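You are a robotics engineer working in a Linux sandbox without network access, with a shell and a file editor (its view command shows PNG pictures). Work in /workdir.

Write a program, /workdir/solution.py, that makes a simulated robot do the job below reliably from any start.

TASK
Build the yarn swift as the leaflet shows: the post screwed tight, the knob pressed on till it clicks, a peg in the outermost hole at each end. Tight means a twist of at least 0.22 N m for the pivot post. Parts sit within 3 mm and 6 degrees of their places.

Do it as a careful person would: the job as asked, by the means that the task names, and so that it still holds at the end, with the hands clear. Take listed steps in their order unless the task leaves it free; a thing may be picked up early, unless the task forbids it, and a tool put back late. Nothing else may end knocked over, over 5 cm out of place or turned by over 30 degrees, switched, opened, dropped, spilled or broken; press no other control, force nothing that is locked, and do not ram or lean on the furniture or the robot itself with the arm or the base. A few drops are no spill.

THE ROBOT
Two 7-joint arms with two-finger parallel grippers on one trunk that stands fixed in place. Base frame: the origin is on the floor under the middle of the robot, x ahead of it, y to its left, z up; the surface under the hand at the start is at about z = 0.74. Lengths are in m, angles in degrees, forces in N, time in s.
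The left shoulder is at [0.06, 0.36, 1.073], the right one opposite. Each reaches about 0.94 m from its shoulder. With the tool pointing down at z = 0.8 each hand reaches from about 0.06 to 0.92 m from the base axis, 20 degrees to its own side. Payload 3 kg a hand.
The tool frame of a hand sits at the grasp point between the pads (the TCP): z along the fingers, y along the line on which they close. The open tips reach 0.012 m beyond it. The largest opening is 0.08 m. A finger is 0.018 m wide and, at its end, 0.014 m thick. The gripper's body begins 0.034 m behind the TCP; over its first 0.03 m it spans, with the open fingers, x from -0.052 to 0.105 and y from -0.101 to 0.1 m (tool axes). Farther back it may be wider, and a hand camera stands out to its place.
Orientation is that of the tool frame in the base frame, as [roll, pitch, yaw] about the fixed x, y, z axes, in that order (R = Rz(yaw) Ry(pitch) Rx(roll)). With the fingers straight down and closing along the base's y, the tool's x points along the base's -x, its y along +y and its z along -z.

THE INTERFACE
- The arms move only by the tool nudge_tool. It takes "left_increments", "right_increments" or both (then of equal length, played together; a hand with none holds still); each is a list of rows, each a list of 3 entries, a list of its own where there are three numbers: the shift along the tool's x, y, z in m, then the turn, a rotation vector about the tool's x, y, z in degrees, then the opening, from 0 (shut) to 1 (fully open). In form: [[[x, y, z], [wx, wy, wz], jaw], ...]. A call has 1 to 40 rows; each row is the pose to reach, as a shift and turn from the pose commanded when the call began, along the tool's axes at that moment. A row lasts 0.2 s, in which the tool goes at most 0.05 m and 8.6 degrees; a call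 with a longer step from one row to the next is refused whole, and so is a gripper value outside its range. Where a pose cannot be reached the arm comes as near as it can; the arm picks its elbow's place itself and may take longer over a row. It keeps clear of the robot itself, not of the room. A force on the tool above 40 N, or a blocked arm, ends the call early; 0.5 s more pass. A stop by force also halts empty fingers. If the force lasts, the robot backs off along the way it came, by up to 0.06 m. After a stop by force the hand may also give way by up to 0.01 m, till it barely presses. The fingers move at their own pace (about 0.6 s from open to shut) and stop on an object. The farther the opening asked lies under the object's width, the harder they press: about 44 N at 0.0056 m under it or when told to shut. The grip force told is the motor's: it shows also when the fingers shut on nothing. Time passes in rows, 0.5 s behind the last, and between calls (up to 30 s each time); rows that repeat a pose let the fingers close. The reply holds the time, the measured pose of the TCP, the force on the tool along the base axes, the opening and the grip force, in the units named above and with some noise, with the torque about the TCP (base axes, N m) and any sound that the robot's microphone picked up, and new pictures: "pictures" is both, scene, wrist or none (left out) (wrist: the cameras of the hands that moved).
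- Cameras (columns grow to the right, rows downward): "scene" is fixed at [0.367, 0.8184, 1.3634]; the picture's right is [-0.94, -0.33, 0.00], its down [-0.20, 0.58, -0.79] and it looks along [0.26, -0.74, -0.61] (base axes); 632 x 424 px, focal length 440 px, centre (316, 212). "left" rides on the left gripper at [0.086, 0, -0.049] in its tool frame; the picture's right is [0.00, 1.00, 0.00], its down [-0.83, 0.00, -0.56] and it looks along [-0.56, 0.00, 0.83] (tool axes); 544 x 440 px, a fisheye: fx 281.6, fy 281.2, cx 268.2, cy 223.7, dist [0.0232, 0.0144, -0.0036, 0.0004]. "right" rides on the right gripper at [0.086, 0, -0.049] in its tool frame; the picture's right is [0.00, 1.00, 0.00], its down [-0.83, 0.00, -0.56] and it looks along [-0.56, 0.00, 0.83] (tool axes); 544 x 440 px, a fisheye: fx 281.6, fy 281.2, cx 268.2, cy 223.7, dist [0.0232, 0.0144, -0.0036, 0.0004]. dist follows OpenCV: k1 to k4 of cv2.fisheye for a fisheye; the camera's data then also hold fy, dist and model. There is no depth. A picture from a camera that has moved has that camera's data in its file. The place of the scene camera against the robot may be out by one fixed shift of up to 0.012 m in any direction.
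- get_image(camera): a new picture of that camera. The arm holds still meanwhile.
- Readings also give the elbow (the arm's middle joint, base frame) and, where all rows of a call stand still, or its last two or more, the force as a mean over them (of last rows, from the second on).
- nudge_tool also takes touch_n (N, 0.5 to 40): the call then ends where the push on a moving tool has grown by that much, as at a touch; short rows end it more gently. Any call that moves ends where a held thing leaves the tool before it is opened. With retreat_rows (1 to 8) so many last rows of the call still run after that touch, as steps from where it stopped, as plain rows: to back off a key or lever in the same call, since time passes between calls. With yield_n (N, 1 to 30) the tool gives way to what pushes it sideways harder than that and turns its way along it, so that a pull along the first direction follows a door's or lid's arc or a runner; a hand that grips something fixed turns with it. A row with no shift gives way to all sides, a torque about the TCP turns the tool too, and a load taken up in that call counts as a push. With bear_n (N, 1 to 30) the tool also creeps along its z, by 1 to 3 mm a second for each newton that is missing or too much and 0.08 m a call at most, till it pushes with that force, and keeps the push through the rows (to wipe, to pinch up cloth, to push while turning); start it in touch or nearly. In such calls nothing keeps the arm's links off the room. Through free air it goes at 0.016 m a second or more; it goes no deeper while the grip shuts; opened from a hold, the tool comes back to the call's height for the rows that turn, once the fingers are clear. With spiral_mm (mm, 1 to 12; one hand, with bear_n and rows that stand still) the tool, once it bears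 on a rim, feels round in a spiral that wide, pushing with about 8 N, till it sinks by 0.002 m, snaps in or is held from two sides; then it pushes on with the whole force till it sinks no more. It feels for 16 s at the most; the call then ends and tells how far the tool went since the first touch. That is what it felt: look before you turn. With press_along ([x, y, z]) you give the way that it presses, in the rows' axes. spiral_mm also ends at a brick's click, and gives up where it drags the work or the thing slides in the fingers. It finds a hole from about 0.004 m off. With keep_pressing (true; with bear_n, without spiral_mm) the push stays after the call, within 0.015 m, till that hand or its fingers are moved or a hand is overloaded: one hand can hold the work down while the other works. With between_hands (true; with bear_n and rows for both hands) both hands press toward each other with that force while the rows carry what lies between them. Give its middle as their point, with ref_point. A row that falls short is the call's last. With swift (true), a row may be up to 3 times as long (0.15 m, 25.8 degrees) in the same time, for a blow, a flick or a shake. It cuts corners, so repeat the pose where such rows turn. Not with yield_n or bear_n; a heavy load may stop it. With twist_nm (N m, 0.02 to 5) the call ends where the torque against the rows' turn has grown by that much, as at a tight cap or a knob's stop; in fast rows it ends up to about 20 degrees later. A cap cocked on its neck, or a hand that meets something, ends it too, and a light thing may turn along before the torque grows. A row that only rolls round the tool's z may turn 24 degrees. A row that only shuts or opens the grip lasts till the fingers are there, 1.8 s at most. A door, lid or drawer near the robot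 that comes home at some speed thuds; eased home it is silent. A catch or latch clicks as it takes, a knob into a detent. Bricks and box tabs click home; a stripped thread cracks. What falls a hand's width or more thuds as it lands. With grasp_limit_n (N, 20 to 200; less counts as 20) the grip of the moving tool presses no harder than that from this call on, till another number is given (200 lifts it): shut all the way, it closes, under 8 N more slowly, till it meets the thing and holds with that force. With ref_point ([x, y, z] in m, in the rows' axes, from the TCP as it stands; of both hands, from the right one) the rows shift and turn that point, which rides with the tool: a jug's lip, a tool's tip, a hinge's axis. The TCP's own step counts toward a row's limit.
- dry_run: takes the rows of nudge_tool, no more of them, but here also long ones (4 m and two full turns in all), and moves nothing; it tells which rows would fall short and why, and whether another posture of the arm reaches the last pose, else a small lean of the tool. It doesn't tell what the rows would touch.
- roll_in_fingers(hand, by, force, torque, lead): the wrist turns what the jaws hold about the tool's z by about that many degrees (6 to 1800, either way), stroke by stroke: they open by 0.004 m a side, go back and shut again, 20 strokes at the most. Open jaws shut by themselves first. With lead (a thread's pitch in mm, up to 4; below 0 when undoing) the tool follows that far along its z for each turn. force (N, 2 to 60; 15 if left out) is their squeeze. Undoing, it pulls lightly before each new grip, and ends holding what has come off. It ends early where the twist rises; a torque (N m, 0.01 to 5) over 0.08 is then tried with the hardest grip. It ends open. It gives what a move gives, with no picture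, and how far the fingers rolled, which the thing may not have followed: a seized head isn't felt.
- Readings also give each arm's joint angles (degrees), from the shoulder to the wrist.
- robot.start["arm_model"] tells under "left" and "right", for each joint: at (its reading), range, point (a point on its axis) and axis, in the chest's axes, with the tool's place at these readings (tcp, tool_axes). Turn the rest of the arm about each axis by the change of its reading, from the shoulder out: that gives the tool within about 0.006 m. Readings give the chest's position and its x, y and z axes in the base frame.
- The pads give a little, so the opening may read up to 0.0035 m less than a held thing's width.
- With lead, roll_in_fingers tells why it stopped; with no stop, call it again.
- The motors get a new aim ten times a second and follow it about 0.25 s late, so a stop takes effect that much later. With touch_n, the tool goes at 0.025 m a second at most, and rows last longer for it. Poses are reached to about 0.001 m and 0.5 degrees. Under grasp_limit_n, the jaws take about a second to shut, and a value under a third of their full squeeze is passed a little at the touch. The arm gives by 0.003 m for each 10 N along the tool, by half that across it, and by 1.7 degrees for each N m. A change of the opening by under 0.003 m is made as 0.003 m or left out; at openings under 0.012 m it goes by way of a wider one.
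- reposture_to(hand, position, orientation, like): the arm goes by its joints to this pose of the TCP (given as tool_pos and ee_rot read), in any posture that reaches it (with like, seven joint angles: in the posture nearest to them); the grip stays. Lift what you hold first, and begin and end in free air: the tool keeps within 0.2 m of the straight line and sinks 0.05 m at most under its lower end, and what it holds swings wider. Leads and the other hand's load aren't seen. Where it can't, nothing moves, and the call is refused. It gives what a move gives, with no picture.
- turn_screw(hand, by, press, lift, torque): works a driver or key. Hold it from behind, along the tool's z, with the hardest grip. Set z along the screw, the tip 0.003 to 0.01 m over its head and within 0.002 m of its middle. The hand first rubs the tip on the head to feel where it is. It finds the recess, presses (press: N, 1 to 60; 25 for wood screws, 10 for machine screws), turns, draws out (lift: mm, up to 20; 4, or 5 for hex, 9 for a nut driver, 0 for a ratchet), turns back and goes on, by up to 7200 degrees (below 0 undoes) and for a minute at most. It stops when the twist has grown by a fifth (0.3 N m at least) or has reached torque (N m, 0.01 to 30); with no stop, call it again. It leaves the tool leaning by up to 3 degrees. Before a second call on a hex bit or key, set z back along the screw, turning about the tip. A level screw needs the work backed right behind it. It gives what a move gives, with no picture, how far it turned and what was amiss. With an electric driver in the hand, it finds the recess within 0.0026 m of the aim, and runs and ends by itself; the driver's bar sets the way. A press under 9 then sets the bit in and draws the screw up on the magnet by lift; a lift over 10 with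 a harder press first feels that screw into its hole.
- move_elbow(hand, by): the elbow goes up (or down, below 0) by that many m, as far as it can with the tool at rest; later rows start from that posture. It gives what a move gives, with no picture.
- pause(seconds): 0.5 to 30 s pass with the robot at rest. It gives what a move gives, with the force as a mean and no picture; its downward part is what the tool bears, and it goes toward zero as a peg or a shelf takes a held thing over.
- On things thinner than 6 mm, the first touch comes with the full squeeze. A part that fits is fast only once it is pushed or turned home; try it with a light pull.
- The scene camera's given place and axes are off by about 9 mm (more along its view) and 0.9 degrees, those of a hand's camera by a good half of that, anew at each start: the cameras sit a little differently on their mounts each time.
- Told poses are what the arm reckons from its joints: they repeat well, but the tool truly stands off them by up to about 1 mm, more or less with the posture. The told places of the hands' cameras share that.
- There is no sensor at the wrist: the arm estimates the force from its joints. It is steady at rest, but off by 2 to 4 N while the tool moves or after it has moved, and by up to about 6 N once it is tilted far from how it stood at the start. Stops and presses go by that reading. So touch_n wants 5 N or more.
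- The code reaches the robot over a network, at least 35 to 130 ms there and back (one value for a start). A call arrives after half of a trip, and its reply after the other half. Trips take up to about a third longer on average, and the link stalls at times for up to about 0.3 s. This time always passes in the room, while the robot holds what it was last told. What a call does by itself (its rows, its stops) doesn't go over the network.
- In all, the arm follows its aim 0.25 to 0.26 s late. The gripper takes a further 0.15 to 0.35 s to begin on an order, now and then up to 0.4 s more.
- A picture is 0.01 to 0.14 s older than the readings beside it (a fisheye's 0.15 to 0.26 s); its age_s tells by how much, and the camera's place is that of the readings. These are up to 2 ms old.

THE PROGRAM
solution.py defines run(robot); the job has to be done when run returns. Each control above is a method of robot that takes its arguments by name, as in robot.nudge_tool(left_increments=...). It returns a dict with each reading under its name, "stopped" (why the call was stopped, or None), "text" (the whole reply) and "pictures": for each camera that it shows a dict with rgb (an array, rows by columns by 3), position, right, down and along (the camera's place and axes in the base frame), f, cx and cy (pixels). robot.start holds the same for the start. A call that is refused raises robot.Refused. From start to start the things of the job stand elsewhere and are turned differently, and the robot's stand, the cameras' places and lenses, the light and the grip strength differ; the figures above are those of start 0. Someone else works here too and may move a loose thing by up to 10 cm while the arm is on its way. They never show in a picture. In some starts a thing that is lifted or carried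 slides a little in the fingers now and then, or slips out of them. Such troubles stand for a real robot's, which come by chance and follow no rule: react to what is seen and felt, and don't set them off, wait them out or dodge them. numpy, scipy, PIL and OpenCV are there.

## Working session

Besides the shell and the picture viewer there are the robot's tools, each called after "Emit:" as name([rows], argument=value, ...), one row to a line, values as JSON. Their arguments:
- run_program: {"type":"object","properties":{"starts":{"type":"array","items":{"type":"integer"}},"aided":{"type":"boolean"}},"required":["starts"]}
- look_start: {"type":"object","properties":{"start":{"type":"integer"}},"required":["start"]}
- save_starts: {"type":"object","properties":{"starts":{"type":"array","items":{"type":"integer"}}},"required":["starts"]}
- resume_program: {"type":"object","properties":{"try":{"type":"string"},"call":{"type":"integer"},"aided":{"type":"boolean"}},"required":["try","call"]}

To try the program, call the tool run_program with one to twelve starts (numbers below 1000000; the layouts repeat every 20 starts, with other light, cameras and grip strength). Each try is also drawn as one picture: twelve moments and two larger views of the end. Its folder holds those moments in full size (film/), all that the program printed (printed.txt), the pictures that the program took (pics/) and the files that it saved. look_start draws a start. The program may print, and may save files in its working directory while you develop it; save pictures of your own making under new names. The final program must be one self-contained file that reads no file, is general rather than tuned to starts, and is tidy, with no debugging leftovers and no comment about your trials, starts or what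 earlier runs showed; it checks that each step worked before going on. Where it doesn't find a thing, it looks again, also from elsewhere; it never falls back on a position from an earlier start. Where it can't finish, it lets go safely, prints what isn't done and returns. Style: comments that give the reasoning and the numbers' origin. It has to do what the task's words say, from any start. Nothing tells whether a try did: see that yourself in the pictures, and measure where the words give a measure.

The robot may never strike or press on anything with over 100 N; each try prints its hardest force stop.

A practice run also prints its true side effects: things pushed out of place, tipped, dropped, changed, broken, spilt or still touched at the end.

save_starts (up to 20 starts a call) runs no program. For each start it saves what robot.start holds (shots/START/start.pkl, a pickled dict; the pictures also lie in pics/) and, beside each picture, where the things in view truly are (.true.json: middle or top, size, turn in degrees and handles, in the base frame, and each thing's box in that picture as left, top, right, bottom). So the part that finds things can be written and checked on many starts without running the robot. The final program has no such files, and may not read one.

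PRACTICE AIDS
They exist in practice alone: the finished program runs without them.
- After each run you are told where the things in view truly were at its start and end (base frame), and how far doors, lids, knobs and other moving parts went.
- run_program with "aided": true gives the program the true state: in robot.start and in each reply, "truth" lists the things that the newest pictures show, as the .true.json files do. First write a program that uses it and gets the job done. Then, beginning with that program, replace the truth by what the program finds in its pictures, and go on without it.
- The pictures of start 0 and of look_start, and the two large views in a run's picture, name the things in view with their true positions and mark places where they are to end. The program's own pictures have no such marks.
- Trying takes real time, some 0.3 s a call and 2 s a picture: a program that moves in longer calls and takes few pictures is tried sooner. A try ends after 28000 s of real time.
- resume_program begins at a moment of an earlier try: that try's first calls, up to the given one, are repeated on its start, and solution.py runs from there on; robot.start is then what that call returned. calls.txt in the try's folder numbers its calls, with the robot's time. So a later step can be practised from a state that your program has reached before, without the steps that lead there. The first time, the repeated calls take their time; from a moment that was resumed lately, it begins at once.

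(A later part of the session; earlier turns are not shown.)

```bash
cd /workdir && cat dev/p1_geom.py dev/p2_shapes.py
```

```text
from collections import namedtuple
from functools import cached_property, partial
from itertools import product

import cv2
import numpy as np
from scipy.ndimage import binary_fill_holes
from scipy.spatial.transform import Rotation

# ----------------------------------------------------------------------------- frames

X, Y, Z = np.eye(3)
DOWN = np.diag([-1.0, 1.0, -1.0])        # tool axes with the fingers down and the camera on the robot's side


def turn(vector):
    """Rotation matrix of a rotation vector in degrees."""
    return Rotation.from_rotvec(vector, degrees=True).as_matrix()


def turn_vector(matrix):
    return Rotation.from_matrix(matrix).as_rotvec(degrees=True)


def unit(v):
    return v / np.linalg.norm(v, axis=-1, keepdims=True)


def heading(v):
    return np.degrees(np.arctan2(v[1], v[0]))


def level(angle):
    """Level unit vector with that heading."""
    return turn(angle * Z)[:, 0]


def wrap(angle, period=360.0):
    return (angle + period / 2) % period - period / 2


def angle_between(a, b):
    return np.degrees(np.arctan2(np.linalg.norm(np.cross(a, b)), a @ b))


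def swing(a, b):
    """The smallest rotation that takes direction a to direction b."""
    axis = np.cross(a, b)
    return turn(axis / (np.linalg.norm(axis) + 1e-12) * angle_between(a, b))


class Pose:
    """A rigid placement: position p and axes R (as columns)."""

    def __init__(self, p=(0, 0, 0), R=np.eye(3)):
        self.p, self.R = np.array(p, float), np.array(R, float)

    def __matmul__(self, other):
        return Pose(self.p + self.R @ other.p, self.R @ other.R)

    def __call__(self, points):
        return np.asarray(points, float) @ self.R.T + self.p

    def inverse(self):
        return Pose(-self.R.T @ self.p, self.R.T)

    def shifted(self, by):
        return Pose(self.p + by, self.R)

    def raised(self, by):
        return self.shifted(by * Z)

    def at_height(self, z):
        return self.raised(z - self.p[2])

    def turned(self, R, about):
        return Pose(about + R @ (self.p - about), R @ self.R)


def flat(p, yaw=0.0):
    return Pose(p, turn(yaw * Z))


# ----------------------------------------------------------------------------- shapes of the parts

MM = 0.001
OUTLINE, CREASE, BORE, STEEL = range(4)   # kinds of edge; each is searched for in its own way

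# Colours as (middle, spread) of log(red / green), log(green / blue) and log(green), all relative to the grey table.
PALE = (0.17, 0.31, -0.05), (0.11, 0.16, 0.55)
DARK = (0.31, 0.16, -1.0), (0.18, 0.2, 0.7)
BRASS = (0.25, 0.75, -0.5), (0.18, 0.33, 0.9)
RED = (0.95, 0.0, -1.0), (0.42, 0.3, 1.0)
BLUE = (-0.25, -0.28, -0.5), (0.17, 0.19, 1.2)
GREY = (0.0, 0.0, -0.1), (0.09, 0.09, 0.6)
PAPER = (0.0, 0.0, 0.45), (0.1, 0.1, 0.3)


def ring(radius, count):
    a = (np.arange(count) + 0.5) * 2 * np.pi / count
    out = np.column_stack([np.cos(a), np.sin(a), np.zeros(count)])
    return out * radius, out, np.cross(Z, out)


def grid(*axes):
    return np.stack(np.meshgrid(*axes, indexing="ij"), -1)


def box_skin(low, high, spacing):
    """Points on the surface of a box."""
    points = grid(*[np.linspace(a, b, int((b - a) / spacing) + 2) for a, b in zip(low, high)]).reshape(-1, 3)
    return points[np.any(np.isclose(points, low) | np.isclose(points, high), axis=1)]


def boxes_mm(*spans):
    """Boxes from their (x0, x1, y0, y1, z0, z1) in mm."""
    return [tuple(np.sort(np.reshape(span, (3, 2)), axis=1).T * MM) for span in spans]


class Shape:
    """Sharp edges are kept as samples: point, tangent and the normals of the two faces that meet there."""

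    def __init__(self, colour):
        self.colour = colour
        self.sharp = [np.zeros((0, 3))] * 4 + [np.zeros(0, int)]
        self.cones = []       # (r0, z0, r1, z1, kind): bands of a turned body, whose outline depends on the eye
        self.boxes = []       # (low corner, high corner)
        self.profiles = []    # (z, r) of turned bodies

    def add_sharp(self, points, tangent, normal_a, normal_b, kind):
        new = [np.broadcast_to(v, points.shape) for v in (points, tangent, normal_a, normal_b)]
        self.sharp = [np.concatenate(pair) for pair in zip(self.sharp, new + [np.full(len(points), kind)])]

    def add_line(self, a, b, normal_a, normal_b, spacing):
        count = max(1, int(np.linalg.norm(b - a) / spacing))
        points = a + np.outer((np.arange(count) + 0.5) / count, b - a)
        self.add_sharp(points, unit(b - a), normal_a, normal_b, OUTLINE)

    def add_turned(self, profile, kind=OUTLINE):
        """A body of revolution about z; the profile is (radius, height) in mm from the foot up."""
        profile = np.array(profile, float) * MM
        closed = np.vstack([[0, profile[0, 1]], profile, [0, profile[-1, 1]]])
        steps = unit(np.diff(closed, axis=0))
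        normals = np.column_stack([steps[:, 1], -steps[:, 0]])
        for (r, z), below, above in zip(profile, normals, normals[1:]):
            if below[0] * above[1] - below[1] * above[0] > 0.05:     # only convex rims can be part of the outline
                points, out, tangent = ring(r, max(12, int(2 * np.pi * r / (2.5 * MM))))
                self.add_sharp(points + z * Z, tangent, out * below[0] + below[1] * Z, out * above[0] + above[1] * Z, kind)
        self.cones += [(*a, *b, kind) for a, b in zip(profile, profile[1:]) if b[1] - a[1] > 1.4 * MM]
        self.profiles.append((profile[:, 1], profile[:, 0]))

    def add_bore(self, centre, side):
        """The two rims of a bore's chamfer; `side` is the way it opens (+-1)."""
        points, out, tangent = ring(BORE_RADIUS, 18)
        chamfer = unit(side * Z - out)
        self.add_sharp(centre + points + BORE_CHAMFER * out, tangent, chamfer, side * Z, BORE)
        self.add_sharp(centre + points - BORE_CHAMFER * side * Z, tangent, -out, chamfer, BORE)

    def holds(self, points, margin=0.0):
        """Which points lie inside the shape grown by `margin`."""
        hit = np.zeros(points.shape[:-1], bool)
        for low, high in self.boxes:
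            hit |= np.all((points > low - margin) & (points < high + margin), axis=-1)
        for z, r in self.profiles:
            hit |= ((points[..., 2] > z[0] - margin) & (points[..., 2] < z[-1] + margin)
                    & (np.hypot(points[..., 0], points[..., 1]) < np.interp(points[..., 2], z, r) + margin))
        return hit

    @cached_property
    def skin(self):
        """Points on the surface, closer together than a finger is thick."""
        points = [box_skin(low, high, 8 * MM) for low, high in self.boxes]
        for z, r in self.profiles:
            points += [ring(np.interp(h, z, r), 12)[0] + h * Z for h in np.union1d(z, np.arange(z[0], z[-1], 8 * MM))]
            points += [ring(share * r[end], 12)[0] + z[end] * Z for end in (0, -1) for share in (0.2, 0.6)]
        return np.concatenate(points)

    @cached_property
    def bounds(self):
        return self.skin.min(0), self.skin.max(0)

    def edges(self, eye):
        """Points, tangents, outward directions and kinds of the edges that face an eye (in the shape's frame)."""
        points, tangents, a, b, kinds = self.sharp
        to_eye = unit(eye - points)
        fa, fb = np.sum(a * to_eye, 1), np.sum(b * to_eye, 1)
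        outline = (np.maximum(fa, fb) > 0.03) & (np.minimum(fa, fb) < 0.03)
        crease = (kinds == OUTLINE) & (np.minimum(fa, fb) > 0.3) & (np.sum(a * b, 1) < 0.3)
        # A bore's dark mouth is bounded by the chamfer's inner rim, or by its outer rim where that hides the chamfer.
        mouth = (to_eye[:, 2] * np.sign(b[:, 2]) > 0.45) & (fb > 0.03) & (outline | (a[:, 2] == 0))
        keep = np.where(kinds == BORE, mouth, outline | crease)
        found = [(points[keep], tangents[keep], (a + b * outline[:, None])[keep], np.where(crease, CREASE, kinds)[keep])]
        rho, azimuth = np.hypot(eye[0], eye[1]) + 1e-9, np.arctan2(eye[1], eye[0])
        for r0, z0, r1, z1, kind in self.cones:
            slope = (r1 - r0) / (z1 - z0)
            cosine = (r0 + slope * (eye[2] - z0)) / rho      # where the band's surface is edge-on to the eye
            if abs(cosine) < 0.9:
                count = max(1, int((z1 - z0) / (2.5 * MM)))
                t = ((np.arange(count) + 0.5) / count)[:, None]
                for side in (-1, 1):
                    out = level(np.degrees(azimuth + side * np.arccos(cosine)))
                    on = out * (r0 + t * (r1 - r0)) + Z * (z0 + t * (z1 - z0))
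                    found.append((on, np.tile(unit(out * slope + Z), (count, 1)), np.tile(out - slope * Z, (count, 1)), np.full(count, kind)))
        return [np.concatenate(column) for column in zip(*found)]


def notched_bar(colour, length, width, height, notch_side, holes):
    """A bar along x with a half-depth lap notch as wide as itself; its frame is at the middle of its top face."""
    shape = Shape(colour)
    l, w, h, n, c = length / 2, width / 2, height, width / 2 + NOTCH_PLAY, NOTCH_CHAMFER
    side_view = np.array([(-l, -h), (l, -h), (l, 0), (n + c, 0), (n, -c), (n, -h / 2), (-n, -h / 2), (-n, -c), (-n - c, 0), (-l, 0)])
    if notch_side < 0:
        side_view = (side_view * [1, -1] - [0, h])[::-1]
    corners = np.column_stack([side_view[:, 0], np.zeros(len(side_view)), side_view[:, 1]])
    steps = unit(np.roll(corners, -1, 0) - corners)
    normals = np.cross(Y, steps)
    for i, corner in enumerate(corners):
        following = corners[(i + 1) % len(corners)]
        if np.linalg.norm(following - corner) > 2 * c:
            for side in (-1, 1):
                shape.add_line(corner + side * w * Y, following + side * w * Y, normals[i], side * Y, 5 * MM)
        if normals[i - 1] @ steps[i] < 0:      # convex
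            shape.add_line(corner - w * Y, corner + w * Y, normals[i - 1], normals[i], 3 * MM)
    web = (-h, -h / 2) if notch_side > 0 else (-h / 2, 0)
    shape.boxes = [(np.array(low), np.array(high)) for low, high in
                   [((-l, -w, -h), (-n, w, 0)), ((n, -w, -h), (l, w, 0)), ((-l, -w, web[0]), (l, w, web[1]))]]
    for x in holes:
        for side, z in zip((-1, 1), web if x == 0 else (-h, 0)):
            shape.add_bore(np.array([x, 0, z]), side)
    shape.length, shape.width, shape.height = length, width, height
    return shape


def turned(colour, profile, steel=None, bore=False):
    """A part turned about z; its frame is at the middle of its foot."""
    shape = Shape(colour)
    shape.add_turned(profile)
    if steel:
        shape.add_turned(steel, STEEL)
    shape.height = max(z[-1] for z, _ in shape.profiles)
    shape.width = 2 * max(r for r, _ in profile) * MM
    if bore:
        shape.add_bore(shape.height * Z, 1)
    return shape


def tray(length, width, *fittings):
    """A tray with a 5 mm floor and a 13 mm rim; its frame is at the middle of its underside. Sizes in mm."""
    shape = Shape(BLUE)
    l, w = length / 2, width / 2
    shape.boxes = boxes_mm((-l, l, -w, w, 0, 5), (-l, l, -w, 5 - w, 0, 13), (-l, l, w - 5, w, 0, 13),
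                           (-l, 5 - l, -w, w, 0, 13), (l - 5, l, -w, w, 0, 13), *fittings)
    for out, far, half in ((X, l, w), (-X, l, w), (Y, w, l), (-Y, w, l)):
        along = np.cross(Z, out) * (half - 15)       # the corners are rounded
        for z, face in ((0, -Z), (13, Z)):
            shape.add_line((out * far - along + z * Z) * MM, (out * far + along + z * Z) * MM, out, face, 10 * MM)
    shape.length, shape.width = length * MM, width * MM
    return shape


def finger_boxes(opening):
    """Pads and the flaring fingers above them, in the tool frame."""
    h = opening / 2 / MM
    return boxes_mm(*[(-x, x, side * (h + inner), side * (h + outer), top, end) for side in (-1, 1)
                      for x, inner, outer, top, end in ((9, 0, 16, 3, TIP / MM), (9, 0, 21, -9, 3), (11, 4, 27, -34, -9))])


# The hand in the tool frame, from the data sheet and pictures: palm, camera, its strut, a plug on the far side, the wrist.
TIP = 12 * MM
HAND_BOXES = boxes_mm((-22, 22, -101, 101, -50, -34), (-32, 32, -104, 104, -105, -50), (60, 112, -24, 24, -95, -34),
                      (0, 125, -24, 24, -125, -60), (-58, -22, -35, 35, -90, -42), (-60, 60, -60, 60, -270, -105))

# All sizes were measured in calibrated close-ups of the kit.
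BORE_RADIUS, BORE_CHAMFER = 4.2 * MM, 1.5 * MM
NOTCH_PLAY, NOTCH_CHAMFER, RUBBER_FEET = 0.4 * MM, 2 * MM, 3 * MM
ARM_HOLES = np.array([-165, -130, -95, 0, 95, 130, 165]) * MM
STUD_BAR = notched_bar(DARK, 240 * MM, 36 * MM, 20 * MM, 1, [])
STUD_BAR.add_turned([(4, -10), (4, 13), (3, 14)], STEEL)
CROSS_FOOT = notched_bar(DARK, 240 * MM, 36 * MM, 20 * MM, -1, [0])
LOWER_ARM = notched_bar(PALE, 360 * MM, 30 * MM, 18 * MM, 1, ARM_HOLES)
UPPER_ARM = notched_bar(PALE, 360 * MM, 30 * MM, 18 * MM, -1, ARM_HOLES)
POST = turned(PALE, [(17, 0), (17, 40), (13, 50)], steel=[(3.9, 50), (3.9, 92), (2.4, 94)])
COLLAR = turned(BRASS, [(16, 0), (16, 12)], bore=True)
KNOB = turned(RED, [(12, 0), (12, 15), (14, 20), (14, 25), (5, 31)])
PEG = turned(DARK, [(2.4, 0), (3.9, 1.5), (3.9, 16), (8.8, 16), (8.8, 20), (6.25, 28), (6.25, 92), (8.8, 100), (8.7, 105), (5.3, 112)])
BARS = STUD_BAR, CROSS_FOOT, LOWER_ARM, UPPER_ARM
ARM_TRAY = tray(380, 230, (-94, -86, -100, 100, 5, 13), (86, 94, -100, 100, 5, 13))      # with its two rails
PEG_TRAY = tray(250, 230, (67, 93, -83, 83, 5, 23))                                      # with the peg rack
LEAFLET = Shape(PAPER)       # an A3 sheet on its long edge, leaning back by 27 degrees onto a prop: a flight of steps
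LEAFLET.boxes = boxes_mm(*[(z / 2, z / 2 + 16, -210, 210, z, z + 27) for z in range(0, 265, 27)])
LEAFLET_FOOT = Shape(PAPER)  # the strip of table that it hides, by which it is found
LEAFLET_FOOT.boxes = boxes_mm((0, 40, -210, 210, 0, 8))
```

```bash
cd /workdir && cat dev/p3_fit.py
```

```text
# ----------------------------------------------------------------------------- pictures


class Camera:
    """What is learnt about a hand camera: how it sits off its stated place, and its colour cast."""

    def __init__(self):
        self.mount, self.tint, self.calibrated = Pose(), None, False


class View:
    """One picture of a hand camera, white-balanced on the table."""

    def __init__(self, picture, camera, tool, opening):
        self.camera = camera
        axes = np.column_stack([picture["right"], picture["down"], picture["along"]])
        self.told = Pose(picture["position"], Rotation.from_matrix(axes).as_matrix())
        self.focal, self.centre = np.array([picture["f"], picture["fy"]]), np.array([picture["cx"], picture["cy"]])
        self.dist = picture["dist"]
        rgb = picture["rgb"].astype(np.float32)
        h, w = rgb.shape[:2]
        self.open = np.zeros((h, w), np.uint8)       # 1 where neither the lens's rim nor the hand blocks the view
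        cv2.circle(self.open, (w // 2, h // 2), int(0.555 * w), 1, -1)
        grow = (0.5 if camera.calibrated else 7) * MM
        palm = boxes_mm(*[(-22, 22, y, y + 25, -70, -34) for y in range(-100, 100, 25)])      # in pieces, as the lens bends it
        for low, high in finger_boxes(opening) + palm:
            outline = cv2.convexHull(self.project(tool(box_skin(low - grow, high + grow, 10 * MM))).astype(np.int32))
            cv2.fillConvexPoly(self.open, outline, 0)
        cv2.rectangle(self.open, (0, 0), (w - 1, h - 1), 0, 8)
        greyish = (self.open > 0) & (rgb.min(2) > 0.72 * rgb.max(2)) & (rgb.min(2) > 50)
        table = np.median(rgb[greyish], axis=0) if greyish.any() else np.full(3, 140, np.float32)
        if camera.tint is None:       # the first picture is an overview, mostly of the table
            camera.tint = table / table[1]
        self.rgb, self.table_level = cv2.convertScaleAbs(rgb / camera.tint), table[1]

    @property
    def pose(self):
        return self.told @ self.camera.mount

    def pixels(self, local):
        """Pixel positions of points given in the camera's frame (OpenCV's fisheye model)."""
        r = np.linalg.norm(local[..., :2], axis=-1, keepdims=True) + 1e-12
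        t = np.arctan2(r, local[..., 2:])
        (k1, k2, k3, k4), t2 = self.dist, t * t
        return local[..., :2] / r * t * (1 + t2 * (k1 + t2 * (k2 + t2 * (k3 + t2 * k4)))) * self.focal + self.centre

    def project(self, points):
        return self.pixels(self.pose.inverse()(points))

    def shows(self, points):
        return sample(self.open, self.project(points)) > 0

    def match(self, colour):
        """How well each pixel has that colour, from 0 to 255."""
        r, g, b = np.log((cv2.GaussianBlur(np.float32(self.rgb), (0, 0), 0.8) + 2) / (self.table_level + 2)).transpose(2, 0, 1)
        off = sum(((value - middle) / spread) ** 2 for value, middle, spread in zip((r - g, g - b, g), *colour))
        return np.uint8(255 * self.open / (1 + off**3))


def sample(image, uv):
    rows = np.ascontiguousarray(uv.reshape(len(uv), -1, 2), np.float32)
    return cv2.remap(image, rows, None, cv2.INTER_LINEAR).reshape(uv.shape[:-1] + image.shape[2:])


# ----------------------------------------------------------------------------- fitting shapes to edges

SEEN, SURE = 0.5, 0.9      # shares of an outline found: chance gives about 0.3, a right fit 0.7 and more


def warmth(rgb):
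    """All parts are brown, tan, brass or red; the table is grey and the trays are blue."""
    return (rgb[..., 0] - rgb[..., 2]) / (rgb.sum(-1) + 30.0)


def yellowness(rgb):
    """Positive for the pale wood and the brass, negative for the dark wood and the knob."""
    return np.log(rgb + 4) @ (-1, 2, -1)


class Part:
    def __init__(self, shape, pose=None, name=""):
        self.shape, self.pose, self.name = shape, pose, name
        self.support = 0.0     # share of its visible outline that the last fit found in the pictures
        self.detail = 0.0      # the same for all edges near its middle, where the bars differ from each other


def hidden(points, eye, parts):
    """Which points have one of the parts between them and the eye."""
    depths = np.concatenate([np.arange(2, 20, 2), np.arange(20, 220, 5)]) * MM
    gap = np.linalg.norm(eye - points, axis=1)[:, None]
    trail = points[:, None] + unit(eye - points)[:, None] * np.minimum(depths, gap)[..., None]
    blocked = np.zeros(len(points), bool)
    for part in parts:
        ends = part.pose.inverse()(trail[:, [0, -1]])
        near = np.all((ends.max(1) > part.shape.bounds[0]) & (ends.min(1) < part.shape.bounds[1]), axis=1)
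        if near.any():
            blocked[near] |= part.shape.holds(part.pose.inverse()(trail[near]), -0.3 * MM).any(1)
    return blocked


def visible_edges(part, view, others):
    """The part's edge samples that the view should show: points, tangents, outward directions (own frame), kinds."""
    eye = view.pose.p
    edges = part.shape.edges(part.pose.inverse()(eye))
    world = part.pose(edges[0])
    keep = view.shows(world)
    plain = keep & (edges[3] != BORE)       # bores are not cut out of the solids
    keep[plain] = ~hidden(world[plain], eye, [part])
    keep[keep] = ~hidden(world[keep], eye, [other for other in others if other is not part])
    return [column[keep] for column in edges]


def find_edges(part, view, edges, reach):
    """Looks across each edge sample, `reach` pixels either way. Gives the found pixel, the normal and a weight."""
    points, tangents, outward, kinds = edges
    uv = view.project(part.pose(points))
    along = unit(view.project(part.pose(points + 0.2 * MM * tangents)) - uv + 1e-9)
    normal = along[:, ::-1] * [1, -1]
    normal *= np.where(np.sum(normal * (view.project(part.pose(points + 0.2 * MM * outward)) - uv), 1) < 0, -1, 1)[:, None]
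    s = np.arange(-reach - 2.5, reach + 2.6, 0.5)
    line = uv[:, None] + s[None, :, None] * normal[:, None]
    colour = sum(sample(view.rgb, line + k * along[:, None]) / 3 for k in (-1.2, 0, 1.2))
    inner, outer, s = colour[:, :-10], colour[:, 10:], s[5:-5]       # 2.5 px inside and outside of each candidate
    step = colour[:, 7:-3] - colour[:, 3:-7]
    strength = np.linalg.norm(step, axis=2)
    sign = -1 if part.shape.colour is BLUE else 1
    warm_in, warm_out = sign * warmth(inner), sign * warmth(outer)
    fall = warm_in - warm_out
    (red, yellow, _), _ = part.shape.colour
    hue_in, hue_out = (np.sign(yellow - red) * yellowness(side) for side in (inner, outer))
    # An outline has the part's colour on its inner side; a bore is darker than its rim or shows the table; steel is grey.
    belief = np.select([kinds[:, None] == k for k in (OUTLINE, CREASE, BORE)],
                       [np.clip(np.minimum(warm_in / 0.05, 1.2 + hue_in / 0.1), 0.05, 1)
                        * np.clip(0.5 + np.maximum(fall / 0.15, (hue_in - hue_out - 0.1) / 0.3), 0.15, 1),
                        np.clip(np.minimum(warm_in, warm_out) / 0.06, 0, 1) * np.clip(1 - np.abs(fall) / 0.12, 0, 1),
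                        np.clip(warm_in / 0.05, 0.1, 1) * ((step.sum(2) < 0) | (fall > 0.05))],
                       np.clip(1.5 - np.abs(warm_in) / 0.1, 0.1, 1))
    peak = np.zeros_like(strength, bool)
    peak[:, 1:-1] = (strength[:, 1:-1] >= strength[:, :-2]) & (strength[:, 1:-1] > strength[:, 2:])
    score = peak * belief * np.sqrt(strength) * np.exp(-0.5 * (s / (1.2 * reach)) ** 2)
    rows, best = np.arange(len(uv)), np.clip(score.argmax(1), 1, len(s) - 2)
    before, here, after = (strength[rows, best + k] for k in (-1, 0, 1))
    offset = s[best] + 0.5 * np.clip(0.5 * (before - after) / np.minimum(before - 2 * here + after, -1e-6), -1, 1)
    weight = (score[rows, best] > 0) * belief[rows, best] * np.clip((here - 5) / 20, 0, 1)    # 5 grey levels is grain
    return uv + offset[:, None] * normal, normal, weight * np.where(kinds == CREASE, 0.3, 1.0)


def small_move(by):
    """The pose of six numbers: mm along and degrees about the axes."""
    return Pose(by[:3] * MM, turn(by[3:]))


def fit(parts, views, slack, others=(), reaches=(12, 8, 5, 3, 2.5), frame=None, camera=None):
    """Moves the parts till their edges lie on those in the views (Gauss-Newton with Cauchy weights).

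    `slack` is how far they may be from their present poses (sigmas in mm and degrees). Each part moves by itself
    along the base axes or, with `frame`, all as one about that frame. With `camera`, its mount is fitted as well.
    Gives the share of their outlines that was found."""
    bodies = len(parts) if frame is None else 1
    slack = np.concatenate([np.tile(slack, bodies), [5, 5, 5, 0.6, 0.6, 0.6] if camera else []])   # the mount's stated scatter
    moved = np.zeros(len(slack))
    scene = list(parts) + [other for other in others if other not in parts]
    for reach in reaches:
        pairs = []
        for i, part in enumerate(parts):
            for view in views:
                edges = visible_edges(part, view, scene)
                if len(edges[0]):
                    pairs.append((i, view, edges, *find_edges(part, view, edges, reach)))
        for _ in range(3):
            frames = [frame or Pose(part.pose.p) for part in parts]
            normal_matrix, gradient = np.diag(1 / slack**2), -moved / slack**2
            found, expected = np.zeros((2, len(parts), 2))
            for i, view, edges, target, normal, weight in pairs:
                lens, world = view.pose, parts[i].pose(edges[0])
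                local = lens.inverse()(world)
                uv = view.pixels(local)
                miss = np.sum((target - uv) * normal, 1)
                slope = np.column_stack([np.sum((view.pixels(local + 1e-5 * d) - uv) * normal, 1) / 1e-5 for d in (X, Y, Z)])
                in_frame = slope @ lens.R.T @ frames[i].R
                jacobian = np.zeros((len(uv), len(slack) // 6, 6))
                jacobian[:, i % bodies] = np.hstack([in_frame * MM, np.radians(np.cross(frames[i].inverse()(world), in_frame))])
                if view.camera is camera:
                    jacobian[:, -1] = -np.hstack([slope * MM, np.radians(np.cross(local, slope))])
                jacobian = jacobian.reshape(len(uv), -1)
                w = 0.5 * weight / (1 + (miss / (0.3 * reach)) ** 2)
                normal_matrix += jacobian.T @ (jacobian * w[:, None])
                gradient += jacobian.T @ (w * miss)
                groups = np.array([edges[3] == OUTLINE, np.abs(edges[0][:, 0]) < 21 * MM])
                found[i] += np.sum(groups & (weight > 0.15) & (np.abs(miss) < 1.5), axis=1)
                expected[i] += groups.sum(1)
            delta = np.linalg.solve(normal_matrix, gradient)
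            moved += delta
            steps = [small_move(six) for six in delta.reshape(-1, 6)]
            for i, part in enumerate(parts):
                part.pose = frames[i] @ steps[i % bodies] @ frames[i].inverse() @ part.pose
                part.support, part.detail = found[i] / np.maximum(expected[i], 15)
            if camera:
                camera.mount = camera.mount @ steps[-1]
    return found[:, 0].sum() / max(expected[:, 0].sum(), 15)


def best_fit(parts, moves, views, slack, others, **options):
    """Fits from each of the first guesses, given as moves of the parts, and keeps the best if it counts as seen."""
    before, best = [part.pose for part in parts], (0, None)
    for move in moves:
        for part, pose in zip(parts, before):
            part.pose = move @ pose
        support = fit(parts, views, slack, others, **options)
        merit = support + max(part.detail for part in parts) / 2
        if support > SEEN and merit > best[0] + 0.02:
            best = merit, [(part.pose, part.support, part.detail) for part in parts]
        if merit > 1.5 * SURE:
            break
    for part, state in zip(parts, best[1] or [(pose, 0.0, 0.0) for pose in before]):
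        part.pose, part.support, part.detail = state
    return best[1] is not None
```

```bash
cd /workdir && cat dev/p4_find.py
```

```text
# ----------------------------------------------------------------------------- searching the table

TABLE_Z = 0.74
CELL, LAYER = 3 * MM, 8 * MM
TABLE_GRID = grid(np.arange(0.15, 1.2, CELL), np.arange(-0.8, 0.85, CELL), [0.0])[:, :, 0]     # all that the arms can reach
HALF_TURN, FULL_TURN = range(-90, 90, 3), range(-180, 180, 10)
LOOSE = (6, 6, 6, 10, 10, 10)          # slack of a part that is known only from the search
STANDING = (6, 6, 1, 0.2, 0.2, 4)      # and of one that stands flat on the table


def attitudes(heights, yaws=(0,), pitch=0):
    """Ways to lie: heights of the shape's frame over the table in mm, and its axes."""
    return [Pose((TABLE_Z + height * MM) * Z, turn(yaw * Z) @ turn(pitch * Y)) for height in heights for yaw in yaws]


# How each thing is laid out, on the table or a tray; and how else it may lie once it has been moved or dropped.
LAID_OUT = {STUD_BAR: attitudes([27], HALF_TURN), LOWER_ARM: attitudes([18, 31], HALF_TURN),
            POST: attitudes([3]), COLLAR: attitudes([3]), KNOB: attitudes([3]), PEG: attitudes([7]),
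            ARM_TRAY: attitudes([0], HALF_TURN), PEG_TRAY: attitudes([0], HALF_TURN)}
FALLEN = {STUD_BAR: attitudes([45], HALF_TURN), LOWER_ARM: attitudes([47, 103], HALF_TURN),
          POST: attitudes([25]) + attitudes([19], FULL_TURN, 90), COLLAR: attitudes([23, 73]) + attitudes([18], FULL_TURN[:18], 90),
          KNOB: attitudes([23, 107]) + attitudes([15], FULL_TURN[::2], 90), PEG: attitudes([87]) + attitudes([11, 22], FULL_TURN, 90)}
for table in LAID_OUT, FALLEN:
    table[CROSS_FOOT], table[UPPER_ARM] = table[STUD_BAR], table[LOWER_ARM]


class Search:
    """Cuts the space over the table into layers. A cell belongs to a thing if every view has the thing's colour there."""

    def __init__(self, views):
        self.views, self.open, self.known = views, [view.open.copy() for view in views], []
        self.matches, self.layers = {}, {}
        # The floor has the colour of the parts, so only the table counts: the hull of the largest grey or blue patch.
        z = TABLE_Z + LAYER / 2
        patches = cv2.erode(np.uint8(self.layer(GREY, z) + self.layer(BLUE, z) > 0.4), np.ones((9, 9)))
        outline = max(cv2.findContours(patches, cv2.RETR_EXTERNAL, cv2.CHAIN_APPROX_SIMPLE)[0], key=cv2.contourArea)
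        self.table = cv2.dilate(cv2.fillConvexPoly(0 * patches, cv2.convexHull(outline), 1), np.ones((9, 9)))

    def layer(self, colour, z):
        if colour not in self.matches:
            self.matches[colour] = [view.match(colour) for view in self.views]
        if (colour, z) not in self.layers:
            shown, agreed = np.zeros((2, *TABLE_GRID.shape[:2]), np.float32)
            for view, mask, match in zip(self.views, self.open, self.matches[colour]):
                coarse = np.float32(view.project(TABLE_GRID[2::5, 2::5] + z * Z))      # every fifth cell is enough to project
                uv = cv2.resize(coarse, shown.shape[::-1])
                shown += sample(mask, uv)
                agreed += sample(mask * match, uv)
            self.layers[colour, z] = (agreed / 255 / (shown + 0.3)) ** 3      # one view alone counts for less
        return self.layers[colour, z]

    def know(self, part):
        """Blanks a part out of the views, so that it is not taken for another."""
        self.known.append(part)
        self.layers.clear()
        skin = part.pose(part.shape.skin)
        for view, mask in zip(self.views, self.open if part.shape.colour is not BLUE else []):
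            radii = 5 * MM * view.focal[0] / np.linalg.norm(skin - view.pose.p, axis=1)
            for uv, radius in zip(np.clip(view.project(skin), -999, 1999).round().astype(int).tolist(), radii):
                cv2.circle(mask, uv, int(radius), 0, -1)

    def candidates(self, shape, ways, count):
        """The best (score, pose) for those attitudes: the shape is full of its colour and a band round it is not."""
        best, which = np.zeros(self.table.shape, np.float32), np.zeros(self.table.shape, int)
        for i, attitude in enumerate(ways):
            skin = attitude(shape.skin)
            spans = [np.arange(-n, n + 1) * CELL for n in (np.abs(skin[:, :2]).max(0) / CELL + 6).astype(int)]
            heights = TABLE_Z + (np.arange(26) + 0.5) * LAYER
            heights = heights[(heights > skin[:, 2].min()) & (heights < skin[:, 2].max())]
            total, area = 0, 0
            for z in heights[::1 + len(heights) // 6]:
                inside = binary_fill_holes(shape.holds(attitude.inverse()(grid(*spans, [z])[:, :, 0]))).astype(np.float32)
                band = cv2.dilate(inside, np.ones((9, 9))) - cv2.dilate(inside, np.ones((3, 3)))
                template = inside - band * inside.sum() / max(band.sum(), 1)
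                total = total + cv2.filter2D(self.layer(shape.colour, z), -1, template, borderType=cv2.BORDER_CONSTANT)
                area += inside.sum()
            score = total / max(area, 1) * (1 if shape is LEAFLET_FOOT else self.table)
            which[score > best] = i
            best = np.maximum(best, score)
        found = []
        for _ in range(count):
            at = np.unravel_index(best.argmax(), best.shape)
            pose = ways[which[at]].shifted(TABLE_GRID[at])
            found.append((best[at], pose))
            best[shape.holds(pose.inverse()(TABLE_GRID + pose(shape.skin.mean(0)) * Z), 10 * MM)] = 0
        return [(score, pose) for score, pose in found if score > 0.08]

    def find(self, shape):
        """The pose of the likeliest part of that shape among those not yet known, or None."""
        if not self.views[0].camera.calibrated:        # edges cannot be matched yet
            return next((pose for _, pose in self.candidates(shape, LAID_OUT[shape], 1)), None)
        for ways in LAID_OUT[shape], FALLEN.get(shape, []):
            best = 0.15, None       # score times support: look-alikes stay under 0.13, real parts mostly pass 0.3
            for score, pose in self.candidates(shape, ways, 3) if ways else []:
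                part = Part(shape, pose)
                if score > best[0] and settle(part, self.views, self.known) and score * part.support > best[0]:
                    best = score * part.support, part.pose
            if best[1]:
                return best[1]
        return None

    def tell_apart(self, a, b):
        """Two bars of one size differ only at the notch: gives each the place where that fits better."""
        straight, crossed = ([Part(a.shape, first.pose), Part(b.shape, second.pose)] for first, second in ((a, b), (b, a)))
        for part in straight + crossed:
            settle(part, self.views, [other for other in self.known if other not in (a, b)])
        a.pose, b.pose = (part.pose for part in max(straight, crossed, key=lambda pair: pair[0].detail + pair[1].detail))


def roll_of(pose):
    return np.degrees(np.arctan2(pose.R[2, 1], pose.R[2, 2]))


def settle(part, views, others):
    """Fits a loose thing whose pose is known only roughly. Tells whether it was seen."""
    moves, pose = [Pose()], part.pose
    if part.shape in BARS:      # a bar may lean on a tray's rim along its whole length
        moves = [Pose().turned(turn((roll - roll_of(pose)) * pose.R[:, 0]), pose(-10 * MM * Z)) for roll in (0, 22, -22)]
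    return best_fit([part], moves, views, STANDING if part.shape.colour is BLUE else LOOSE, others, reaches=(12, 10, 8, 5, 3, 2.5))
```

```bash
cd /workdir && cat dev/p5_arm.py
```

```text
# ----------------------------------------------------------------------------- the arms

FULL_OPENING = 0.08
STEP, TURN_STEP = 0.045, 8.0       # per row; the limits are 0.05 m and 8.6 degrees


def tool_axes(yaw, lean=0.0):
    """Fingers down, turned by `yaw`; a positive lean points them away from the camera's side, as in reaching ahead."""
    return turn(yaw * Z) @ turn(-lean * Y) @ DOWN


class Chain:
    """An arm's joints, to judge beforehand whether a pose is in easy reach."""

    def __init__(self, model, chest):
        self.points, self.axes = chest(model["point"]), np.array(model["axis"]) @ chest.R.T
        self.home, self.limits = np.array(model["at"]), np.array(model["range"])
        self.tool = chest @ Pose(model["tcp"], Rotation.from_matrix(np.array(model["tool_axes"]).T).as_matrix())

    def forward(self, joints):
        """The tool's pose and each joint's point and axis."""
        turns = turn(self.axes * (joints - self.home)[:, None])
        moved, points, axes = Pose(), [], []
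        for point, axis, R in zip(self.points, self.axes, turns):
            points.append(moved(point))
            axes.append(moved.R @ axis)
            moved = moved @ Pose(point - R @ point, R)
        return moved @ self.tool, np.array(points), np.array(axes)

    def solve(self, pose):
        """Joint angles for a pose with the elbow up (third joint at 0), or None."""
        joints = np.array([0.0, 20, 0, 110, 0, 50, 0])
        outward = pose.p - 0.21 * pose.R[:, 2] - self.points[0]       # the wrist is 0.21 m behind the TCP
        joints[0] = heading(outward) * np.sign(self.axes[0, 2])
        now, _, axes = self.forward(joints)
        wanted = swing(pose.R[:, 2], now.R[:, 2]) @ pose.R
        joints[6] = turn_vector(wanted @ now.R.T) @ axes[6]
        free = [0, 1, 3, 4, 5, 6]
        for _ in range(40):
            now, points, axes = self.forward(joints)
            miss = np.concatenate([pose.p - now.p, 0.3 * np.radians(turn_vector(pose.R @ now.R.T))])
            if np.linalg.norm(miss) < 1 * MM:
                middle = self.limits[6].mean()
                joints[6] = middle + wrap(joints[6] - middle)
                return joints
            jacobian = np.hstack([np.cross(axes, now.p - points), 0.3 * axes])[free].T
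            step = np.degrees(np.linalg.solve(jacobian.T @ jacobian + 1e-4 * np.eye(6), jacobian.T @ miss))
            joints[free] += step / max(1, np.abs(step).max() / 20)
        return None

    def ease(self, pose):
        """Degrees to spare at the tightest joint; negative where the pose is out of reach."""
        joints = self.solve(pose)
        if joints is None:
            return -90.0
        spare = np.minimum(joints - self.limits[:, 0], self.limits[:, 1] - joints)
        stretched = (joints[3] - 30) / 2      # the arm is at its longest with the elbow near 27 degrees
        return min(spare.min(), stretched, 75 - abs(joints[4]))


class Setback(Exception):
    """Something went wrong that a new look and another attempt may mend."""


class Arm:
    def __init__(self, robot, side, sounds):
        start = robot.start
        self.robot, self.side, self.sign = robot, side, 1 if side == "left" else -1
        self.chain = Chain(start["arm_model"][side], Pose(start["chest position"], np.array(start["chest axes"]).T))
        self.camera = Camera()
        self.width = FULL_OPENING      # the opening asked for
        self.held = self.grip = None   # the part in the fingers, and its pose in the tool frame
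        self.sounds = sounds           # all that the microphone has heard, shared by both arms
        self.note(start)
        self.aim = self.pose           # the commanded pose, from which rows count

    def note(self, reply):
        side = self.side
        self.pose = Pose(reply[f"{side}_tool_pos"], Rotation.from_euler("xyz", reply[f"{side}_ee_rot"], degrees=True).as_matrix())
        self.opening, self.joints = reply[f"{side}_opening"], np.array(reply[f"{side}_joint angles"])
        self.force = np.array(reply[f"{side}_ft_force"])
        self.listen(reply)
        if self.held:
            self.held.pose = self.pose @ self.grip
        return reply

    def listen(self, reply):
        self.sounds += [line for line in reply["text"].splitlines() if line.startswith("heard")]
        return reply

    @property
    def lag(self):
        """How far the tool is held up above its aim. The arm gives 3 mm for 10 N, a finer gauge than its force reading."""
        return self.pose.p[2] - self.aim.p[2]

    def azimuth(self, point):
        return heading(point - self.chain.points[0])

    def split(self, pose):
        """A pose's tilt (a rotation vector) and its yaw, counted within the last joint's range."""
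        _, _, z, w = Rotation.from_matrix(pose.R @ DOWN.T).as_quat()
        middle = self.azimuth(pose.p) + self.sign * self.chain.limits[6].mean()
        yaw = middle + wrap(2 * heading([w, z]) - middle)
        return np.append(turn_vector(turn(-yaw * Z) @ pose.R @ DOWN.T), yaw)

    def way(self, a, b, step=STEP):
        """Poses on the straight line from a to b, a row apart; the first and the last step are half as long."""
        first, change = self.split(a), self.split(b) - self.split(a)
        rows = max(np.linalg.norm(b.p - a.p) / step, (np.linalg.norm(change[:3]) + abs(change[3])) / TURN_STEP)
        count = int(rows) + 1
        shares = np.minimum((np.arange(count + 1) + 0.5) / count, 1) if rows > 0.5 else [1]
        return [Pose(a.p + t * (b.p - a.p), turn((first + t * change)[3] * Z) @ turn((first + t * change)[:3]) @ DOWN) for t in shares]

    def follow(self, poses, **options):
        """Sends one row for each pose, with the present opening. Gives the reason of a stop, or None."""
        for k in range(0, len(poses), 40):
            steps = [self.aim.inverse() @ pose for pose in poses[k:k + 40]]
            rows = [[step.p.tolist(), turn_vector(step.R).tolist(), self.width / FULL_OPENING] for step in steps]
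            stopped = self.note(self.robot.nudge_tool(**{f"{self.side}_increments": rows}, **options))["stopped"]
            self.aim = self.pose if stopped else poses[k:k + 40][-1]
            if stopped:
                return stopped
        return None

    def move(self, *poses, step=STEP):
        """Goes through the poses in free air."""
        stopped = self.follow([pose for a, b in zip((self.aim,) + poses, poses) for pose in self.way(a, b, step)] + [poses[-1]])
        miss = self.aim.inverse() @ self.pose
        if stopped or np.linalg.norm(miss.p) > 4 * MM or np.linalg.norm(turn_vector(miss.R)) > 3:
            self.aim = self.pose
            raise Setback(f"the {self.side} hand did not get to its place ({stopped or 'it fell short'})")
        self.aim = self.aim @ Pose(0.3 * miss.p, turn(0.3 * turn_vector(miss.R)))     # lest rounding add up

    def jaws(self, width, **options):
        self.width = min(width, FULL_OPENING)
        self.follow([self.aim] * 2, **options)

    def view(self):
        return View(self.listen(self.robot.get_image(camera=self.side))["pictures"][self.side], self.camera, self.pose, self.opening)
```

```bash
cd /workdir && cat dev/p6_bench.py
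```

```text
# ----------------------------------------------------------------------------- room and grips

Grip = namedtuple("Grip", "cost pose width thickness firm")      # pose: of the tool, in the part's frame
FINGER_ROOM = 6 * MM       # on each side of a part as the open fingers come down


def gap(boxes, pose, cloud):
    """How far boxes in that pose are from the nearest point of the cloud; negative if they cut into it."""
    local = pose.inverse()(cloud[np.abs(cloud - pose.p).max(1) < 0.3])
    return min(np.maximum(low - local, local - high).max(1).min(initial=1.0) for low, high in boxes)


def hand_gap(pose, opening, cloud):
    """The same for the hand, and with the table."""
    boxes = finger_boxes(opening) + HAND_BOXES
    lowest = min(pose((low + high) / 2)[2] - np.abs(pose.R[2]) @ (high - low) / 2 for low, high in boxes)
    return min(gap(boxes, pose, cloud), lowest - TABLE_Z)


def backed_off(tool, by):
    """The tool moved away from a grip, as nearly upward as the jaws allow."""
    closing = tool.R[:, 1]
    return tool.shifted(by * unit(Z - closing[2] * closing))


def straightened(part):
    """The part's pose without a tilt that is only noise, or a peg's play in its hole."""
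    bar = part.shape in BARS
    if angle_between(part.pose.R[:, 2], Z) > (2 if bar else 7):
        return part.pose
    return part.pose.turned(swing(part.pose.R[:, 2], Z), part.pose((0 if bar else 0.73) * part.shape.height * Z))


def bar_grips(part):
    """Across the bar, beside the notch: 33 mm off the middle leaves 6 mm between a finger and the bar that crosses it."""
    shape, roll = part.shape, roll_of(part.pose)
    for skew in np.arange(0, abs(roll) + 1, 7) * np.sign(roll):        # the hand is too wide to follow every roll
        across = shape.width * np.cos(np.radians(skew)) + shape.height * abs(np.sin(np.radians(skew)))
        for yaw, offset, lean, depth in product((0, 180), (33, -33, 52, -52, 72, -72, 100, -100), (0, 8, -12, -25), (5, 3, 0, -3, -6, -8.5)):
            firm = depth > -5 and abs(skew) < 10 and abs(offset) < 80
            cost = (abs(offset) - 33) / 15 + (offset < 0) + abs(lean) / 10 + (5 - depth) / 3 + abs(skew) / 4 + 8 * (not firm)
            pose = Pose(offset * MM * level(yaw) - depth * MM * Z, tool_axes(yaw, lean)).turned(turn(-skew * X), -shape.height / 2 * Z)
            yield Grip(cost, pose, across + 2 * FINGER_ROOM, shape.width, firm)


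# Grips on turned parts: height of the TCP over the foot and thickness there (mm), and the leans that suit. The heights
# keep the fingertips off whatever the part stands on, and its top (or the axle through it) off the palm.
TURNED_GRIPS = {POST: [(70, 8, (0,)), (28, 34, (-45, -55))],
                COLLAR: [(15, 32, (0,)), (17, 32, (-20, 10, -45, 45))],
                KNOB: [(22, 27, (0, -20, 15, -35, -45, -55))],
                PEG: [(82, 12.5, (0, 15, -15, 25, -25, 35, -35)), (70, 12.5, (45, -45, 55, -55))]}


def turned_grips(part):
    """From any side if the part stands; if it lies, with the jaws level."""
    up = part.pose.R[2]
    yaws = range(0, 360, 15) if up[2] > 0.99 else (heading(up), heading(up) + 180)
    for (height, thickness, leans), yaw in product(TURNED_GRIPS[part.shape], yaws):
        across = thickness * MM if height == 70 and part.shape is POST else part.shape.width
        for lean, short in product(leans, (0,) if up[2] > 0.99 else (0, 4, 8)):      # a thin lying part is taken with the tips
            pose = Pose(height * MM * Z + short * MM * up, tool_axes(yaw, lean))
            yield Grip(abs(lean) / 10 + short / 3, pose, across + 2 * FINGER_ROOM, thickness * MM, True)


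def variants(shape, pose):
    """The poses in which a part looks the same."""
    return [pose @ flat((0, 0, 0), yaw) for yaw in ((0, 180) if shape in BARS else range(0, 360, 15))]


def strain(arm, tool, opening, cloud):
    """What speaks against a hand pose: little room, joints near their limits, a long way round. Infinite if it can't be."""
    ease = arm.chain.ease(tool) if tool.R[2, 2] < -0.5 else -90
    if ease < 3:
        return np.inf
    room = min(hand_gap(backed_off(tool, by), opening, cloud) for by in (0, 0.02, 0.045))
    if room < 0.8 * MM:
        return np.inf
    return max(0, 18 - ease) / 4 + max(0, 4 - room / MM) * 0.6 + abs(arm.split(tool)[3] - arm.split(arm.aim)[3]) / 150


# ----------------------------------------------------------------------------- moving about the table

OVERVIEW_Z = 1.06          # the fingertips clear the leaflet, the tallest thing, by 4 cm
CAMERA_AT, CAMERA_ALONG, CAMERA_ELEVATION = np.array([0.086, 0, -0.049]), np.array([-0.56, 0, 0.83]), 56      # data sheet
FINGERS_IN_CAMERA = np.array([0, -0.56, 0.83])
HOVER = 0.06               # from here the camera has the place of the grip in the middle of its picture


class Bench:
    """Both arms and the things on the table: looking, picking up and setting down, whatever the part."""

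    def __init__(self, robot, things):
        self.robot, self.things, self.sounds = robot, things, []
        self.arms = [Arm(robot, side, self.sounds) for side in ("left", "right")]
        self.table = None

    def present(self, *without):
        return [thing for thing in self.things if thing.pose and thing not in without]

    def cloud(self, *without):
        return np.concatenate([np.zeros((0, 3))] + [thing.pose(thing.shape.skin) for thing in self.present(*without)])

    def nearest_arm(self, point):
        return min(self.arms, key=lambda arm: np.linalg.norm(point - arm.chain.points[0]))

    def park(self, arm):
        rest = Pose([0.42, arm.sign * 0.46, OVERVIEW_Z], DOWN)
        if np.linalg.norm(arm.aim.p - rest.p) > 0.02:
            self.hop(arm, rest)
        if abs(arm.joints[2]) > 25:        # the elbow has drifted aside, which shortens the reach
            arm.note(self.robot.reposture_to(hand=arm.side, position=rest.p.tolist(), orientation=[180, 0, 180],
                                             like=arm.chain.solve(rest).tolist()))
            arm.aim = arm.pose

    def hop(self, arm, goal):
        """Up, across and down, no higher than the hand and its load need."""
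        cloud = self.cloud(arm.held)

        def clear(pose):
            return (hand_gap(pose, max(arm.width, arm.opening), cloud) > 12 * MM
                    and (not arm.held or gap([arm.held.shape.bounds], pose @ arm.grip, cloud) > 12 * MM))

        z = max(arm.aim.p[2], goal.p[2])
        while z < OVERVIEW_Z + 0.04 and not all(map(clear, arm.way(arm.aim.at_height(z), goal.at_height(z), 0.025))):
            z += 0.015
        arm.move(arm.aim.at_height(z), goal.at_height(z), goal)

    def travel(self, arm, goal):
        for other in self.arms:
            if other is not arm:
                self.park(other)
        self.hop(arm, goal)

    def look(self, arm, target, bearings, elevation=60, distance=0.22):
        """Views of a point from those bearings (counted from the arm's own direction), or as near to them as there is room."""
        views, cloud = [], self.cloud()
        arm.width = FULL_OPENING
        for bearing in bearings:
            for farther, share in product((0, 0.04, 0.08, 0.14), (1, 0.6, 0.2)):
                axes = tool_axes(arm.azimuth(target) + bearing * share, CAMERA_ELEVATION - elevation)
                pose = Pose(target - axes @ (CAMERA_AT + (distance + farther) * CAMERA_ALONG), axes)
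                if arm.chain.ease(pose) > 6 and hand_gap(pose, FULL_OPENING, cloud) > 15 * MM:
                    self.travel(arm, pose)
                    views.append(arm.view())
                    break
        return views

    def choose_grip(self, part, goal):
        """The (cost, arm, grip) that serves best both to take the part and, if it is firm, to put it at the goal."""
        pose, everything, others = straightened(part), self.cloud(), self.cloud(part)
        grips = (bar_grips if part.shape in BARS else turned_grips)(Part(part.shape, pose))
        best, at_goal = (np.inf, None, None), {}
        for grip, arm in product(sorted(grips, key=lambda grip: grip.cost), self.arms):
            cost = grip.cost + (arm is not self.nearest_arm(pose.p))
            if cost < best[0]:
                cost += strain(arm, pose @ grip.pose, grip.width, everything)
            if cost < best[0] and grip.firm:
                key = arm.side, *grip.pose.inverse().p.round(4), *grip.pose.R[2].round(3)       # alike from all sides
                if key not in at_goal:
                    at_goal[key] = min(strain(arm, end @ grip.pose, grip.width, others) for end in variants(part.shape, goal))
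                cost += at_goal[key]
            if cost < best[0]:
                best = cost, arm, grip
        return best

    def pick(self, part, goal):
        """Takes the part firmly, in a way that suits the goal, and gives the arm that holds it."""
        for _ in range(4):
            if part.shape in BARS or straightened(part) is part.pose:       # one view does not show how it leans
                views = self.look(self.nearest_arm(part.pose.p), part.pose.p, (-60, 60))
                if not settle(part, views, self.present()):
                    raise Setback(f"the {part.name} is not where it was")
            _, arm, grip = self.choose_grip(part, goal)
            if not grip:
                raise Setback(f"no hand can get at the {part.name}")
            arm.width = grip.width
            planned = straightened(part) @ grip.pose
            self.travel(arm, backed_off(planned, HOVER))
            if not best_fit([part], [Pose()], [arm.view()], (3, 3, 0.7, 1, 1, 2), self.present(), reaches=(16, 10, 6, 4, 3)):
                raise Setback(f"the {part.name} is not where it was")
            tool = straightened(part) @ grip.pose
            if np.linalg.norm(tool.p - planned.p) > 5 * MM:
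                continue
            self.take(arm, part, tool, grip)
            if grip.firm and arm.opening < grip.thickness + 1.5 * MM:       # wider means that it is held by its corners
                return arm
            self.set_aside(arm)
        raise Setback(f"got no firm hold of the {part.name}")

    def reach_down(self, arm, tool):
        """Brings the open fingers round a part. If a tip lands on something just short of the aim, that depth will do."""
        arm.move(backed_off(tool, 0.045))
        arm.follow(arm.way(arm.aim, tool, 5 * MM) + [tool], touch_n=12)
        short = arm.pose.p[2] - tool.p[2]
        if short > 5 * MM:
            raise Setback("a finger met something on the way down")
        if short > 1.3 * MM:
            arm.follow([arm.pose.raised(0.7 * MM)])

    def take(self, arm, part, tool, grip):
        self.reach_down(arm, tool)
        arm.jaws(0)
        if not max(2 * MM, grip.thickness - 6 * MM) < arm.opening < grip.width - 3 * MM:
            arm.jaws(grip.width)
            raise Setback(f"the fingers missed the {part.name}")
        held = arm.pose.inverse() @ straightened(part)
        arm.held, arm.grip = part, held.shifted(-held(grip.pose.p)[1] * Y)       # the jaws centre it
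        arm.move(backed_off(arm.aim, 0.025), step=6 * MM)

    def check_grip(self, arm, view):
        """Sees how the part sits in the fingers now: between the pads it can slide, and swivel about their axis."""
        part, tool = arm.held, arm.pose
        slides = [(0, 0, 0), (0, 7, 0), (7, 0, 0), (-7, 0, 0), (0, 0, 12), (0, 0, -12), (0, 14, 0), (0, 5, 25), (0, 5, -25)]
        moves = [tool @ Pose((x * MM, 0, z * MM), turn(swivel * Y)) @ tool.inverse() for x, z, swivel in slides]
        if not best_fit([part], moves, [view], (3, 0.7, 3, 1, 5, 1), self.present(), reaches=(20, 12, 7, 4, 3), frame=tool):
            raise Setback(f"the {part.name} does not show in the fingers")
        arm.grip = tool.inverse() @ part.pose

    def hand_for(self, arm, goal):
        """The best pose of the hand that has its part at the goal."""
        cloud, opening = self.cloud(arm.held), arm.opening + 2 * FINGER_ROOM
        tools = [end @ arm.grip.inverse() for end in variants(arm.held.shape, goal)]
        strains = [strain(arm, tool.raised(2 * MM), opening, cloud) for tool in tools]
        return tools[np.argmin(strains)] if min(strains) < np.inf else None

    def sink(self, arm, tool, step=4 * MM, give=2.5 * MM):
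        """Lowers the hand in steps, till it is there or is held up by `give`. Tells how far it is short."""
        while arm.aim.p[2] > tool.p[2] + 1e-6 and arm.lag < give:
            z = max(arm.aim.p[2] - step, tool.p[2])
            stopped = arm.follow([tool.at_height((arm.aim.p[2] + z) / 2), tool.at_height(z)])
            if stopped:
                raise Setback(f"the {arm.side} hand was stopped ({stopped})")
        return arm.pose.p[2] - tool.p[2]

    def release(self, arm):
        """Takes the load off and opens."""
        width = (arm.held.shape.width if arm.held else arm.opening) + 2 * FINGER_ROOM
        if arm.lag > MM:
            arm.follow([arm.aim.raised(arm.lag)])
        arm.held = None
        arm.jaws(width)

    def let_go(self, arm):
        if arm.width == 0:
            self.release(arm)
        arm.move(backed_off(arm.aim, HOVER), step=15 * MM)

    def free_spots(self, part, room):
        """Poses on the bare table with that much room round them, the nearest first."""
        shape, cloud = part.shape, self.cloud(part)
        rest = TABLE_Z - shape.bounds[0][2] + (RUBBER_FEET if shape in (STUD_BAR, CROSS_FOOT) else 0)
        steps = np.arange(-0.24, 0.25, 0.015)
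        changes = grid(steps, steps, (0, 15, -15, 35, -35, 60, -60, 90) if shape in BARS else (0,)).reshape(-1, 3)
        for x, y, yaw in changes[np.argsort(np.linalg.norm(changes * (1, 1, 2 * MM), axis=1))]:
            spot = flat(part.pose.p + (x, y, 0), heading(part.pose.R[:, 0]) + yaw).at_height(rest)
            if self.on_table(spot(shape.skin[::7]), 0.03) and gap([shape.bounds], spot, cloud) > room:
                yield spot

    def on_table(self, points, margin):
        cells = np.clip(((points - TABLE_GRID[0, 0]) / CELL)[:, :2].astype(int), 0, np.array(self.table.shape) - 1)
        return self.table[cells[:, 0], cells[:, 1]].min() > margin

    def set_down(self, arm, spots):
        """Puts the held part down at the first of the spots that the hand can serve."""
        tool = next(filter(None, (self.hand_for(arm, spot) for spot in spots)), None)
        if not tool:
            raise Setback(f"there is no room to put the {arm.held.name} down")
        self.travel(arm, tool.raised(0.016))
        self.sink(arm, tool.raised(-2 * MM), give=1.5 * MM)
        self.let_go(arm)

    def set_aside(self, arm):
        part = arm.held
        self.set_down(arm, self.free_spots(part, 0.028 if part.shape in BARS else 0.08))
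```

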